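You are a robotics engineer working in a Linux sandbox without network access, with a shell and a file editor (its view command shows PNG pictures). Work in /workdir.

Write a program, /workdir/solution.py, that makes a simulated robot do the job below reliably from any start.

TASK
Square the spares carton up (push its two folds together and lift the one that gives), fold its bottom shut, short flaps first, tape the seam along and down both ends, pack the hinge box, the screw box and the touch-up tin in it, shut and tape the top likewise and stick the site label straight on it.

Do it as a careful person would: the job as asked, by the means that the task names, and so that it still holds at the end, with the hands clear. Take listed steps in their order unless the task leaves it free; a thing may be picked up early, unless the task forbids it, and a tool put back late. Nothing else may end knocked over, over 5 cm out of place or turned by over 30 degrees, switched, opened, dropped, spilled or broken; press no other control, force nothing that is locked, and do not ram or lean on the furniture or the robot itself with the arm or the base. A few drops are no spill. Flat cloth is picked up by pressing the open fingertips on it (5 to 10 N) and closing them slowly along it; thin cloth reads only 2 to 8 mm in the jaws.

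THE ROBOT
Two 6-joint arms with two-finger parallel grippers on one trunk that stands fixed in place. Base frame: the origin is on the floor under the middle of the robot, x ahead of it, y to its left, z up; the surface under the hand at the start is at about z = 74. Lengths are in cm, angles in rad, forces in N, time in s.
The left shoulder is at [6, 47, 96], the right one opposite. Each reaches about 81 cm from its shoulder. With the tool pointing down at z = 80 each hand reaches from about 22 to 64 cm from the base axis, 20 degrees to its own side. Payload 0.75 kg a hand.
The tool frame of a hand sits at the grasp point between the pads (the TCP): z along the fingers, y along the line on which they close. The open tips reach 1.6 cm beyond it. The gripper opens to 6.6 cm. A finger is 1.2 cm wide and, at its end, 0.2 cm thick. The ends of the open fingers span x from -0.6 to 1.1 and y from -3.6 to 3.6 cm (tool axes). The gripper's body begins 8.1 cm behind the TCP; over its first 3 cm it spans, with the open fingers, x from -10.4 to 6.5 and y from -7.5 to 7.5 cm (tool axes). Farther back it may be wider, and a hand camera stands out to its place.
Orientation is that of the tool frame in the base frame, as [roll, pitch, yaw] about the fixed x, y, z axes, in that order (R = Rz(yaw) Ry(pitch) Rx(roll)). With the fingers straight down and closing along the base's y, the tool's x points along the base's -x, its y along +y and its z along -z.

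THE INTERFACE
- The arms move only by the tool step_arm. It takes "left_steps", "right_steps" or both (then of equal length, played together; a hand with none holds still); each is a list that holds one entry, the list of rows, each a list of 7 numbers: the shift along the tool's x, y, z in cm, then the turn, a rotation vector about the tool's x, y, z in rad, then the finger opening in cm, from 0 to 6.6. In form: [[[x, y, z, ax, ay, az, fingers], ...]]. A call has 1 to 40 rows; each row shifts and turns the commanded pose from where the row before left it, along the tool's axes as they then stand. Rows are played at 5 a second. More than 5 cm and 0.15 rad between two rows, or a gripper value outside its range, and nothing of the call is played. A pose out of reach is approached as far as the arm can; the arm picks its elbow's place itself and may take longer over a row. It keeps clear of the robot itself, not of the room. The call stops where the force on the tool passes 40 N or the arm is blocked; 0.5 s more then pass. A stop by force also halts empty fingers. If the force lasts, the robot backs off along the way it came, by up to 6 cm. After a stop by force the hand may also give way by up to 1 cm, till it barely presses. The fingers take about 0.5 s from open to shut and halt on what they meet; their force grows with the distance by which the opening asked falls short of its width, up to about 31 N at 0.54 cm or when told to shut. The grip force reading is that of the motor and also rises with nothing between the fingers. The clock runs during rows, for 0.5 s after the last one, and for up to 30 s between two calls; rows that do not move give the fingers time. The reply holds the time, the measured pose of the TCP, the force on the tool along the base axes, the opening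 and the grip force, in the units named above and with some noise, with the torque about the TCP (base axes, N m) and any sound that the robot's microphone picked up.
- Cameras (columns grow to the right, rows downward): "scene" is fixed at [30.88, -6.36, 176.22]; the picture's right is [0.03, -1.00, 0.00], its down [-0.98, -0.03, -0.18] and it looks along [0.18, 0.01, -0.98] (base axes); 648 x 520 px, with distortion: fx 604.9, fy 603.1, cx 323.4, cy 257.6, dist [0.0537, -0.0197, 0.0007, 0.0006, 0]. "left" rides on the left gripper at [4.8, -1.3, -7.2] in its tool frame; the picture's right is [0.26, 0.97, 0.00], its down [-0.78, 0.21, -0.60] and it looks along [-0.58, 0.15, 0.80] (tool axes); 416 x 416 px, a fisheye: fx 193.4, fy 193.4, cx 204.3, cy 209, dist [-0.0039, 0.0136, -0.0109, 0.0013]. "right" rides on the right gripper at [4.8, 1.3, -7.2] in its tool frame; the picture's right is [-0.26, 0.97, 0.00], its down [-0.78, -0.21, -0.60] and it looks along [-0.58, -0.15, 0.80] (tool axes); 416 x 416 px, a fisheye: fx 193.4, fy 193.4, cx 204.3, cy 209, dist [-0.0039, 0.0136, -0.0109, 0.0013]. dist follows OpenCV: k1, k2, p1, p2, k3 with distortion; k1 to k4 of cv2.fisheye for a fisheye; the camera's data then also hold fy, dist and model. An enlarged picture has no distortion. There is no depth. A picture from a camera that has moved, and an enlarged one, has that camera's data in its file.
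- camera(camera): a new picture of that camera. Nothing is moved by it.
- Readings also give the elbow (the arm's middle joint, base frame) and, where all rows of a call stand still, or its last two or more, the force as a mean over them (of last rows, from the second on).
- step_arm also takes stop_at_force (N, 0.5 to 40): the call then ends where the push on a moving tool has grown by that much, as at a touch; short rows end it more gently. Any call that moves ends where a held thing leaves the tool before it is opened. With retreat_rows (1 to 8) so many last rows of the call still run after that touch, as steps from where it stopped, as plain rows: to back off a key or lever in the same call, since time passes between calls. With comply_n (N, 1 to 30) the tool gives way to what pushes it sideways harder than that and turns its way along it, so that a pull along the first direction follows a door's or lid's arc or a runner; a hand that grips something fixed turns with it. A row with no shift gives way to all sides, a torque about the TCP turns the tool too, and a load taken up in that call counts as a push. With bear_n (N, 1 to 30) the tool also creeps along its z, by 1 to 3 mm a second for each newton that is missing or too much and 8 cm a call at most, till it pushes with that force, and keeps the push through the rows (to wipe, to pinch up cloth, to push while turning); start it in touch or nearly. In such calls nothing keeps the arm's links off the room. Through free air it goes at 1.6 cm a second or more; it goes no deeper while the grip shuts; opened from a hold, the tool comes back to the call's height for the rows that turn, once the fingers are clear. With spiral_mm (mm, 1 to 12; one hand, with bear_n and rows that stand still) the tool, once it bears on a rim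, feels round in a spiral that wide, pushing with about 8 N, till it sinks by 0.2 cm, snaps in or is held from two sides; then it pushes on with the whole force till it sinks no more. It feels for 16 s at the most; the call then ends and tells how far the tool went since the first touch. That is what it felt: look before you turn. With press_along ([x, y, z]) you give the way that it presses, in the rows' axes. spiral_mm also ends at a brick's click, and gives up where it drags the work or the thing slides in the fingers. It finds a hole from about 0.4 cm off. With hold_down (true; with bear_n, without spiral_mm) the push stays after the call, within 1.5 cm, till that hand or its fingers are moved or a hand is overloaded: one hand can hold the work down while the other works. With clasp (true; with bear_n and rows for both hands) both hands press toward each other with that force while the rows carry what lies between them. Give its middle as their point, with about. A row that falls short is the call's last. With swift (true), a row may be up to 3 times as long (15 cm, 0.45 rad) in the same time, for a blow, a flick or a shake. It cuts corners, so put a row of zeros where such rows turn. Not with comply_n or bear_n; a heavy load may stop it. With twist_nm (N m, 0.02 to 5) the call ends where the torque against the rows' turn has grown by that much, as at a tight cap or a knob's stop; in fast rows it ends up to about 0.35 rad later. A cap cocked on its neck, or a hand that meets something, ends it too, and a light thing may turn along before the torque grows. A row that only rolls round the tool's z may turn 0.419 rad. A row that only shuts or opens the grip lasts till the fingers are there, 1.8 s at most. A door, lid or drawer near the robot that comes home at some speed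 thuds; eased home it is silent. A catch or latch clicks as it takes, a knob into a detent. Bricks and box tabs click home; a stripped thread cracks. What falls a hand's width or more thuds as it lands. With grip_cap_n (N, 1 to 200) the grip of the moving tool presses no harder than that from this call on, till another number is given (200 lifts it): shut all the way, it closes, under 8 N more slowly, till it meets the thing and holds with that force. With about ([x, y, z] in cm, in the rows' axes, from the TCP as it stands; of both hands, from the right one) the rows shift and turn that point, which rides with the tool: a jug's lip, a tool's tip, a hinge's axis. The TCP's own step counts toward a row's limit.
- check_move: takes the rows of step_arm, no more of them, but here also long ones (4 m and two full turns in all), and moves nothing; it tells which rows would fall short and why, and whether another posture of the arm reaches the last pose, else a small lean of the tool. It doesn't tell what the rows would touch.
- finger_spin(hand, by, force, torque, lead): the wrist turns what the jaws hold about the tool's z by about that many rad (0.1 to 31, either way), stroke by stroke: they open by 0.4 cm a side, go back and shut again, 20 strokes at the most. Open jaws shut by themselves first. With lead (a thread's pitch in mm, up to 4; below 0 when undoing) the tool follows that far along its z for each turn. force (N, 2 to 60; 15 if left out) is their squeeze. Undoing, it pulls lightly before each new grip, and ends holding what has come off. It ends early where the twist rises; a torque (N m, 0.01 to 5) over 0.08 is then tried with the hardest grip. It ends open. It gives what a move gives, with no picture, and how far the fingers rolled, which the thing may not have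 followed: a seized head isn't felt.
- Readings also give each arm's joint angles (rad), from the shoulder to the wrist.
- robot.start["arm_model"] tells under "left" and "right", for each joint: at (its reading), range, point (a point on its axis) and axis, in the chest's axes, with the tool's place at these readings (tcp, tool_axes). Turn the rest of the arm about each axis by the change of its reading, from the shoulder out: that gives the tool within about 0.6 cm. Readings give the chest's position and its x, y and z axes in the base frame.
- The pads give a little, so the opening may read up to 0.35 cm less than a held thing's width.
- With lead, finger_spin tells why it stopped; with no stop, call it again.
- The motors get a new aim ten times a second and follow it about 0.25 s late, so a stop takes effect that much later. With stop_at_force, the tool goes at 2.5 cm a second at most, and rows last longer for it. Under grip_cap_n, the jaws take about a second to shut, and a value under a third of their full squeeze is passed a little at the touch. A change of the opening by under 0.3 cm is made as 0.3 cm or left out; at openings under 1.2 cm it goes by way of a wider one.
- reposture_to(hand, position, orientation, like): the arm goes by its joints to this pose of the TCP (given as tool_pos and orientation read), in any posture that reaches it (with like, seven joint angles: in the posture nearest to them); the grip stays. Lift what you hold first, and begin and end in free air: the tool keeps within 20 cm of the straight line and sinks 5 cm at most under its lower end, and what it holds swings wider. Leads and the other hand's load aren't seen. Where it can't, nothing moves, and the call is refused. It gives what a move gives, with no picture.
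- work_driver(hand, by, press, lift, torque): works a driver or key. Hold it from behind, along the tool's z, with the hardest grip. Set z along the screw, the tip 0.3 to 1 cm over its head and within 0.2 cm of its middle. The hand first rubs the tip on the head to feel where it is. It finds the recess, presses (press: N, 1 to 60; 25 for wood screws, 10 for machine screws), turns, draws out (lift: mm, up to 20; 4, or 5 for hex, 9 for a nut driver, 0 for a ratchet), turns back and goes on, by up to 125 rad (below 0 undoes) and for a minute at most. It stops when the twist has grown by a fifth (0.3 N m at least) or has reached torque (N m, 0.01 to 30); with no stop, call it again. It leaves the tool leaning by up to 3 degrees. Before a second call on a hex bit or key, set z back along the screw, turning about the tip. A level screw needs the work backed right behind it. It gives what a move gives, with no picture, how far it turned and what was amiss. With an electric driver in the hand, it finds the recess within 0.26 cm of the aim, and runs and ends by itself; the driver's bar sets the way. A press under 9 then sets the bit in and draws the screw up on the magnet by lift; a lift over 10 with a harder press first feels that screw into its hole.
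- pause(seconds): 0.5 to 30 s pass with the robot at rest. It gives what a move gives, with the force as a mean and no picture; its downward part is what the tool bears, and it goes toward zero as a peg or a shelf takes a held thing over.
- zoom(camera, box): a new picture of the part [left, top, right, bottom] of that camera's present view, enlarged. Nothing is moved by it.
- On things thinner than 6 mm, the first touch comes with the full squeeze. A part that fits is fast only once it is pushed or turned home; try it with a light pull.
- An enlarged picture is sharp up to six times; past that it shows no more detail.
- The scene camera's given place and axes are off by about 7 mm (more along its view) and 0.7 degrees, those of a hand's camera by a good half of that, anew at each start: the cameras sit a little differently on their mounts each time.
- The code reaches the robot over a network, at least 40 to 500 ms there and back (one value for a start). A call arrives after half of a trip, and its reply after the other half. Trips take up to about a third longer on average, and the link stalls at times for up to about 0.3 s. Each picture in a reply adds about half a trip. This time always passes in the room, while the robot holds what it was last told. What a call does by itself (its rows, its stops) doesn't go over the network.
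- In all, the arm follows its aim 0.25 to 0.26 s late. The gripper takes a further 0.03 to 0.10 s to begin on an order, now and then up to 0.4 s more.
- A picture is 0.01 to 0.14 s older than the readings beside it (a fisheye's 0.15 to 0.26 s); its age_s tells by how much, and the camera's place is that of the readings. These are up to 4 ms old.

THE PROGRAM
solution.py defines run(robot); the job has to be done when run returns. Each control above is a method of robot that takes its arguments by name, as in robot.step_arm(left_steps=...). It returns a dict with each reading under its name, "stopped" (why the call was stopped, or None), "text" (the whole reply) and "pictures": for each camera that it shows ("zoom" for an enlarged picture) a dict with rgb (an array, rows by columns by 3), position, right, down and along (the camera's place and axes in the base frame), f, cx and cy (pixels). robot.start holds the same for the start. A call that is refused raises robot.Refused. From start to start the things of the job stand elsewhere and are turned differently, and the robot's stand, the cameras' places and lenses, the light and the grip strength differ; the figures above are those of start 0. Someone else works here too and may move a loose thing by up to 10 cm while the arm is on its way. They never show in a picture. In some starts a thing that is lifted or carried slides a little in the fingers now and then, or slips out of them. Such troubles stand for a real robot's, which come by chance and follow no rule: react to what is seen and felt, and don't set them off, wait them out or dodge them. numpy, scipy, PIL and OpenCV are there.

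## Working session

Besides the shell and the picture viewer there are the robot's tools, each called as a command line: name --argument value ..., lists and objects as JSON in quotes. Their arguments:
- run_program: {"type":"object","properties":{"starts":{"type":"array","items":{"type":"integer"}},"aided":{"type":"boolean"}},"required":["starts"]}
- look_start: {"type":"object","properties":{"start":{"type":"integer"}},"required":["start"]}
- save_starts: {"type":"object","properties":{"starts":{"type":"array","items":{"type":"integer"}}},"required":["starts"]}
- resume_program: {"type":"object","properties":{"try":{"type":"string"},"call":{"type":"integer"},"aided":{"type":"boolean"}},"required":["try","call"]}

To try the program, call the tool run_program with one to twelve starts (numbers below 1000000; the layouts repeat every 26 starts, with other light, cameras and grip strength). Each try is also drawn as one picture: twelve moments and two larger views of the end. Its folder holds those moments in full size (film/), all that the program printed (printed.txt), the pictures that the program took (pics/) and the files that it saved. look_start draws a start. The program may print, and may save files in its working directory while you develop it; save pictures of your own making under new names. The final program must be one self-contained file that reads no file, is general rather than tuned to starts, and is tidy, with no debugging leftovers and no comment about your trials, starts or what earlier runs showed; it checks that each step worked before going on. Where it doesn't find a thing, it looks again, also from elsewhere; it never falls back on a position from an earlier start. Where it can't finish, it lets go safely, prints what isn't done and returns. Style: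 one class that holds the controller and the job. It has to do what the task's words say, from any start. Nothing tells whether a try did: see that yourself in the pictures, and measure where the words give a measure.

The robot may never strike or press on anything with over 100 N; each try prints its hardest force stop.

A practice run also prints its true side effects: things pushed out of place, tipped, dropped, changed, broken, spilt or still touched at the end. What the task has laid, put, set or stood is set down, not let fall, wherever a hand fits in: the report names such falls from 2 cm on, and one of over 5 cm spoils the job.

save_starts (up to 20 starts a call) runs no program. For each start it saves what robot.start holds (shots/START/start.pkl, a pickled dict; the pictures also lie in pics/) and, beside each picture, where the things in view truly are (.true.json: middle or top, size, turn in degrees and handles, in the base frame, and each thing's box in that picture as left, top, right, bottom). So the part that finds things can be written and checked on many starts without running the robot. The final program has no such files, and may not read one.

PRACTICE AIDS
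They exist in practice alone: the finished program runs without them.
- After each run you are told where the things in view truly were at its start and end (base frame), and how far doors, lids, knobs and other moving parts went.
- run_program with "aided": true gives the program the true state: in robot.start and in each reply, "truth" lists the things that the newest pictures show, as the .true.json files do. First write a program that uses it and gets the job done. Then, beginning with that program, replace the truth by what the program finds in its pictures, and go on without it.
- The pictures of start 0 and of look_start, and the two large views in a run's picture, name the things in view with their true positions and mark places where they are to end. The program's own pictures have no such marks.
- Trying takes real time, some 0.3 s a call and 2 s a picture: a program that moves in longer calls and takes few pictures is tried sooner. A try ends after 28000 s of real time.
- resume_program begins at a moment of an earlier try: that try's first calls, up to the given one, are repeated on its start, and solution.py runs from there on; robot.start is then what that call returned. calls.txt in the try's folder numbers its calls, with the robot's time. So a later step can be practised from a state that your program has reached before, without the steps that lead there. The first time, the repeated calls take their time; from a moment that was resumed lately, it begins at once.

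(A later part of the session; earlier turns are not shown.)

View /workdir/runs/064_start26/film.png

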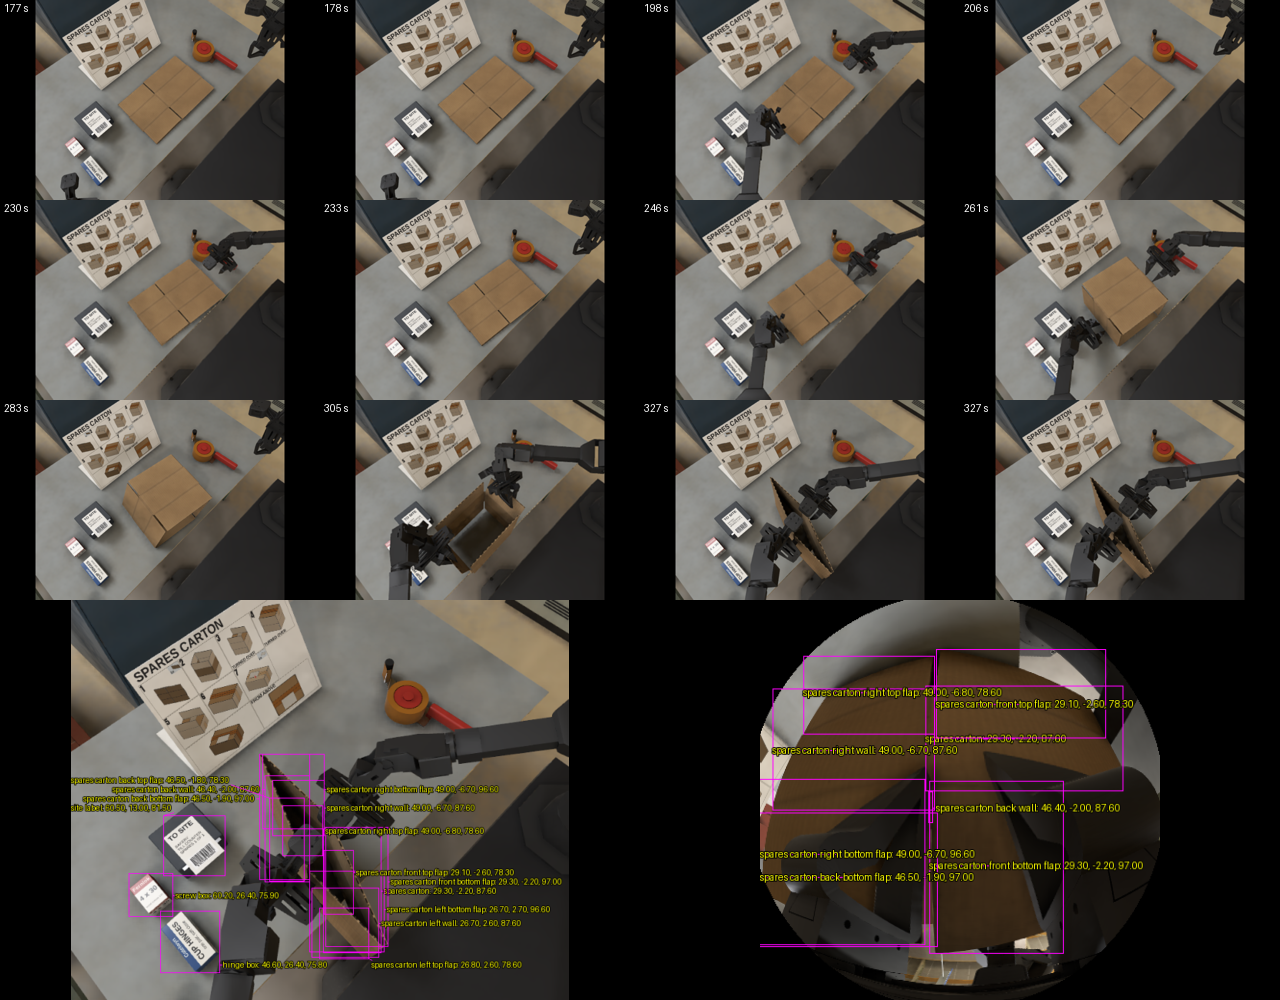

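```bash
cd /workdir && ls src dev && wc -l src/*.py
```

```text
dev:
base.py
calib.py
calib2.py
dev.py
dry.py
e1.py
e10.py
e11.py
e12.py
e13.py
e14.py
e15.py
e16.py
e17.py
e18.py
e19.py
e2.py
e20.py
e21.py
e22.py
e23.py
e24.py
e25.py
e26.py
e27.py
e28.py
e29.py
e3.py
e30.py
e31.py
e32.py
e33.py
e34.py
e35.py
e36.py
e37.py
e38.py
e39.py
e4.py
e40.py
e41.py
e42.py
e43.py
e44.py
e5.py
e6.py
e7.py
e8.py
e9.py
kin.py
layouts.py
lib.py
mk.py
plan.py
stiff.py
t1.py
t2.py
t2lib.py
viz.py

src:
10_geom.py
20_shapes.py
25_scripts.py
30_vision.py
40_motion.py
45_planning.py
50_seeing.py
55_finding.py
60_job.py
dev_overlay.py
dry.py
dryall.sh
fake.py
mk.py
pl.py
st.sh
vz.py
x_collect.py
x_job.py
x_lever.py
   225 src/10_geom.py
    98 src/20_shapes.py
   365 src/25_scripts.py
   168 src/30_vision.py
   235 src/40_motion.py
    87 src/45_planning.py
   118 src/50_seeing.py
    97 src/55_finding.py
   232 src/60_job.py
   146 src/dev_overlay.py
    32 src/dry.py
    44 src/fake.py
     6 src/mk.py
    34 src/pl.py
    32 src/vz.py
    52 src/x_collect.py
    22 src/x_job.py
    21 src/x_lever.py
  2014 total
```

```bash
cd /workdir/src && cat 10_geom.py 20_shapes.py
```

```text
"""Makes up, packs, tapes and labels the spares carton with two arms.

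Lengths are in cm, forces in N; joint angles are in rad, all other angles in degrees.
"""
import itertools
import math

import cv2
import numpy as np
from scipy.optimize import least_squares
from scipy.spatial.transform import Rotation

# ---------------------------------------------------------------- poses

X, Y, Z = np.eye(3)
TABLE = 74.0


def sin(angle):
    return math.sin(math.radians(angle))


def cos(angle):
    return math.cos(math.radians(angle))


def wrap(angle, period=360):
    return (angle + period / 2) % period - period / 2


def norm(v):
    return np.linalg.norm(v, axis=-1)


def unit(v):
    return np.asarray(v, float) / norm(v)


def Rx(angle):
    c, s = cos(angle), sin(angle)
    return np.array([[1.0, 0, 0], [0, c, -s], [0, s, c]])


def Ry(angle):
    c, s = cos(angle), sin(angle)
    return np.array([[c, 0, s], [0, 1.0, 0], [-s, 0, c]])


def Rz(angle):
    c, s = cos(angle), sin(angle)
    return np.array([[c, -s, 0], [s, c, 0], [0, 0, 1.0]])


def rotvec(R):
    return Rotation.from_matrix(R).as_rotvec()


def rotation(vector):
    return cv2.Rodrigues(np.asarray(vector, float))[0]


def axes(z, x):
    """The rotation with this z axis whose x axis is nearest to x."""
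    z = unit(z)
    y = unit(np.cross(z, x))
    return np.column_stack([np.cross(y, z), y, z])


def pose(position=(0, 0, 0), R=np.eye(3)):
    T = np.eye(4)
    T[:3, :3], T[:3, 3] = R, position
    return T


def offset(error):
    """The small move that a shift and a rotation vector make."""
    return pose(error[:3], rotation(error[3:]))


def placed(spot, z=TABLE):
    """The frame of a spot (x, y, yaw) at a height."""
    return pose([spot[0], spot[1], z], Rz(spot[2]))


def inv(T):
    return pose(-T[:3, :3].T @ T[:3, 3], T[:3, :3].T)


def app(T, points):
    return np.asarray(points, float) @ T[:3, :3].T + T[:3, 3]


def shifted(T, step):
    return pose(T[:3, 3] + step, T[:3, :3])


def back(T, distance):
    return shifted(T, -distance * T[:3, 2])


def blend(A, B, t):
    R = A[:3, :3] @ rotation(rotvec(A[:3, :3].T @ B[:3, :3]) * t)
    return pose(A[:3, 3] + t * (B[:3, 3] - A[:3, 3]), R)


def apart(A, B):
    """Distance and turn (rad) between two poses."""
    turn = math.acos(min(1, max(-1, ((A[:3, :3] * B[:3, :3]).sum() - 1) / 2)))
    return float(norm(B[:3, 3] - A[:3, 3])), turn


def tip_at(point, R, tip=(0, 0, 1.6)):
    """The tool pose that brings a point of the hand, the fingertips by default, to this place."""
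    return pose(np.asarray(point, float) - R @ np.array(tip, float), R)


DOWN = axes(-Z, -X)

# ---------------------------------------------------------------- the arms

HANDS = ('left', 'right')
SIDE = {'left': 1, 'right': -1}
OTHER = {'left': 'right', 'right': 'left'}
UPPER_ARM, FOREARM, HAND, CRANK = 30.59, 30.0, 20.0, 0.1974
LIMITS = np.array([[-3.05, 3.05], [-1.815, 1.2217], [0.035, 3.106], [-3.054, 3.054], [-1.8326, 2.199], [-3.054, 3.054]])
STIFFNESS = np.array([72.0, 320.0, 260.0, 75.0, 100.0, 12.0])  # N m per rad
TRAIL_UP = np.array([3, 8, 7, 5, 5, 6]) / 1000  # how far friction holds each joint back
TRAIL_DOWN = np.array([3, 6, 10, 5, 5, 6]) / 1000
SWEEP = np.array([50, 45, 35, 15, 20, 8.0])  # how far each joint moves the hand, per rad


def shoulder(hand):
    return np.array([6.0, 47.0 * SIDE[hand], 96.0])


def footing(hand, error):
    """What an arm's being set a little off on its stand does to its poses."""
    return pose(shoulder(hand)) @ offset(error[6:12]) @ pose(-shoulder(hand))


def links(hand, q):
    """Tool pose, elbow and wrist at these joint angles."""
    a = np.degrees(q)
    R = Rz(-SIDE[hand] * a[0])
    elbow = shoulder(hand) + R @ Ry(a[1] + math.degrees(CRANK))[:, 2] * UPPER_ARM
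    R = R @ Ry(a[1] + a[2])
    wrist = elbow + R[:, 2] * FOREARM
    R = R @ Rz(-SIDE[hand] * a[3]) @ Ry(a[4]) @ Rz(-SIDE[hand] * a[5])
    return pose(wrist + R[:, 2] * HAND, R), elbow, wrist


def fk(hand, q):
    return links(hand, q)[0]


def ik(hand, T, flipped=False):
    """Joint angles with the wrist bent down or flipped over, and the reach that the arm has to spare."""
    m, s = -SIDE[hand], -1 if flipped else 1
    w = T[:3, 3] - T[:3, 2] * HAND - shoulder(hand)
    spare = UPPER_ARM + FOREARM - math.sqrt(w @ w)
    d = min(max(UPPER_ARM + FOREARM - spare, 1), UPPER_ARM + FOREARM - 1e-6)
    head, lean = math.atan2(w[1], w[0]), math.atan2(math.hypot(w[0], w[1]), w[2])
    upper = lean - math.acos((UPPER_ARM ** 2 + d * d - FOREARM ** 2) / (2 * UPPER_ARM * d)) - CRANK
    fore = lean + math.acos((FOREARM ** 2 + d * d - UPPER_ARM ** 2) / (2 * FOREARM * d))
    W = (Rz(math.degrees(head)) @ Ry(math.degrees(fore))).T @ T[:3, :3]
    return np.array([m * head, upper, fore - upper, m * math.atan2(s * W[1, 2], s * W[0, 2]),
                     s * math.acos(max(-1, min(1, W[2, 2]))), m * math.atan2(s * W[2, 1], -s * W[2, 0])]), spare


def ik_near(hand, T, near):
    q, spare = ik(hand, T, near[4] < 0)
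    return near + wrap(q - near, 2 * math.pi), spare


def give(hand, q, force, point):
    """How far the joints yield when this point of the hand exerts this force (both in tool axes)."""
    if not force.any():
        return np.zeros(6)
    T = fk(hand, q)
    lever = np.array([app(fk(hand, q + d), point) - app(T, point) for d in np.eye(6) * 1e-4]) * 100
    return lever @ (T[:3, :3] @ force) / STIFFNESS


def finger_balls(jaw):
    """The fingers as balls (x, y, z, radius) in the tool frame."""
    finger = np.array([(0.2, 0.1, 1.1, 0.6), (0.1, 0.3, 0.2, 0.85), (-0.2, 0.5, -1.0, 1.25), (-0.6, 0.8, -2.7, 1.7), (-1.1, 1.3, -5.4, 2.6)])
    finger[:, 1] += jaw / 2
    return np.vstack([finger, finger * [1, -1, 1, 1]])


def hand_balls(hand, jaw):
    eye = -1.3 * SIDE[hand]
    rail = [(0, y, -9.5, 1.7) for y in (-5.8, -3, 0, 3, 5.8)]
    body = [(-7.5, 0, -12, 3.0), (-4, 0, -12.5, 2.2), (4.8, eye, -8.2, 1.8), (3.2, eye, -10.5, 2.0), (0, 0, -13, 3.7), (0, 0, -17, 3.7)]
    return np.vstack([finger_balls(jaw), rail, body])


def carried(T, balls):
    return np.column_stack([app(T, balls[:, :3]), balls[:, 3]])


def block(T, size):
    """An obstacle, which is a list of boxes: one of this size about the frame T."""
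    return [(inv(T), np.asarray(size, float) / 2)]


def gaps(balls, obstacle):
    d = np.array([np.abs(app(T, balls[:, :3])) - half for T, half in obstacle])
    return (norm(np.maximum(d, 0)) + np.minimum(d.max(axis=2), 0)).min(axis=0) - balls[:, 3]


def gap(balls, obstacle):
    return float(gaps(balls, obstacle).min())


def gap_between(a, b):
    return float((norm(a[:, None, :3] - b[None, :, :3]) - a[:, None, 3] - b[None, :, 3]).min())


STAND = {'table': block(pose([60, 0, 64]), [200, 200, 20]), 'plate': block(pose([0, 0, 74]), [39, 140, 20]),
         'mast': block(pose([-14, 0, 110]), [12, 16, 120])}
FIXED = ('plate', 'label', 'leaflet', 'gun')  # what the work has to keep clear of
NO_LOAD = {'balls': np.zeros((0, 4)), 'point': np.array([0, 0, 1.6]), 'weight': 0.0, 'middle': np.zeros(3)}
REST = np.array([0.2, -0.45, 1.85, 0.0, 1.55, 0.0])

# ---------------------------------------------------------------- the things

GOODS = {'hinge box': (11.5, 5.2, 3.6), 'screw box': (7.2, 4.8, 3.8), 'tin': (5.1, 5.1, 4.0)}
RIM = {'inverted': 92.8, 'upright': 84.4}  # height of the upper long flaps' creases
LABEL_HEIGHT = 81.5


def part(colour, middle, size, rounded=False):
    return colour, pose(middle), np.array(size) / 2, rounded


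def moved(T, parts):
    return [(colour, T @ frame, half, rounded) for colour, frame, half, rounded in parts]


def wall(rim, i, corner=90):
    """A wall's frame at the rim: x along it, y inward, z up. In the rim's frame, x along the seam, the walls stand at +x, -x, +y, -y."""
    across = cos(corner) * X + sin(corner) * Y
    middle, along = [(12 * X, across), (-12 * X, -across), (8.5 * across, -X), (-8.5 * across, X)][i]
    inward = np.array([-along[1], along[0], 0])
    return rim @ pose(middle - 0.2 * inward, np.column_stack([along, inward, Z]))


def flap(rim, i, angle, corner=90):
    """The frame of a wall's upper flap, z from the crease to the tip; it is shut at 90."""
    return wall(rim, i, corner) @ pose(-0.4 * Z * (i < 2), Rx(-angle))


def tube(corner, upper=(0, 0, 0, 0), lower=0):
    parts = []
    for i in range(4):
        length, crease = (17, 4.7) if i < 2 else (24, 5.1)
        middle = wall(pose(-5.1 * Z), i, corner)
        parts += moved(middle, [part('card', (0, 0, 0), (length, 0.4, 2 * crease))])
        for end, angle in ((1, upper[i]), (-1, lower)):
            parts += moved(middle @ pose(end * crease * Z, Rx(-end * angle)), [part('card', (0, 0, 4.3 * end), (length - 0.6, 0.4, 8.6))])
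    return parts


def hull(rim, top, bottom, corner=90):
    """Points all over the carton's walls between two heights from the rim."""
    sheet = np.array([(a, 0, z) for a in np.linspace(-1, 1, 6) for z in np.linspace(bottom, top, 6)])
    return np.vstack([app(wall(rim, i, corner), sheet * [8.7 if i < 2 else 12.2, 1, 1]) for i in range(4)])


def lying(spot):
    """The bottom's rim as the carton lies on a long wall; the spot is that wall's, yaw along the tube, then the corner angle."""
    return placed(spot) @ pose([-5.1, -8.5 * cos(spot[3]), 0.4 + 8.5 * sin(spot[3])], np.column_stack([Y, -Z, -X]))


def printed(colour, size, band):
    """A box with a coloured band (middle, size) on its white lid."""
    return [part('any', (0, 0, size[2] / 2), size), part('white', (0, 0, size[2]), (*size[:2], 0.02)),
            part(colour, (*band[0], size[2]), (*band[1], 0.04))]


SHAPES = {
    'flat': [part('face', (0, -17, 1.35), (10.1, 24, 0.02)), part('face', (0, -16.85, 1.35), (27.3, 23.7, 0.02))]
    + moved(pose([0, -5, 1.35], Rx(-2)), [part('face', (0, 8.5, 0), (9.4, 17, 0.02)), part('face', (0, 8.3, 0), (26.55, 16.6, 0.02))]),
    'hinge box': printed('blue', GOODS['hinge box'], ((0, 1.89), (11.45, 1.42))),
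    'screw box': printed('red', GOODS['screw box'], ((2.59, 0), (2.03, 4.8))),
    'tin': [part('green', (0, 0, 4), (3.53, 3.53, 0.02), True)],
    'gun': [part('red', (3.65, 0.9, 5.5), (7.56, 7.56, 0.02), True), part('orange', (3.65, 0.9, 5.3), (11, 11, 0.02), True),
            part('red', (-8.7, -1.75, 2.8), (12.9, 2.05, 3.2))],
    'leaflet': [part('paper', (1, 0, 0.3), (2, 42, 0.02)), part('any', (7, 0, 0.3), (10, 50, 0.02))],
    'label': [part('pale', (0, 0, 7.5), (11.5, 7.7, 0.02)), part('dark', (2.6, 0, 3.7), (11.8, 12, 7.4))],
}
BULK = {'gun': [((-8.5, -1.75, 2.4), (13.6, 2.4, 4.8)), ((3.65, 0.9, 2.9), (11, 11, 5.8)), ((11, -3.5, 2.9), (9, 6, 5.8))],
        'leaflet': [((3 + 5 * i, 0, 3.5 + 3.3 * i), (6, 42, 7 + 6.6 * i)) for i in range(4)],
        'label': [((2.6, 0, 0), (11.8, 12, 15)), ((0, 0, 0), (11.5, 7.7, 15))], 'tin': [((0, 0, 2), (4.8, 4.8, 4))]}


def shape(name, spot):
    """A thing's parts: colour, frame, half sizes and whether it is a disc."""
    if name == 'lying':
        return moved(lying(spot), tube(spot[3]))
    if name in RIM:
        return moved(placed(spot, RIM[name]), tube(spot[3], spot[4:], 90 * (name == 'upright')))
    return moved(placed(spot), SHAPES[name])


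def bulk(name, spot):
    """The room that a thing takes up, as an obstacle."""
    frame = placed(spot)
    if name in BULK:
        return [box for middle, size in BULK[name] for box in block(frame @ pose(middle), size)]
    signs = np.array(list(itertools.product((-1, 1), repeat=3)))
    corners = np.vstack([app(inv(frame) @ p[1], signs * p[2]) for p in shape(name, spot)])
    low, high = corners.min(axis=0) * [1, 1, 0], corners.max(axis=0)
    return block(frame @ pose((low + high) / 2), high - low)


CARTON = ('flat', 'lying', 'inverted', 'upright')
SEARCH = {'flat': ((44, -13, 0), 22), 'label': ((57, 14, 0), 22), 'leaflet': ((68, -20, 0), 18), 'gun': ((49, -55, 0), 20),
          **dict.fromkeys(GOODS, ((44, 18, 0), 30))}  # the part of the bench in which each thing is first looked for
TURNS = {'flat': range(-48, 49, 4), 'label': range(-60, 61, 6), 'leaflet': range(-20, 21, 2), 'gun': range(-54, 61, 6),
         'hinge box': range(0, 360, 10), 'screw box': range(0, 360, 12), 'tin': [0]}
```

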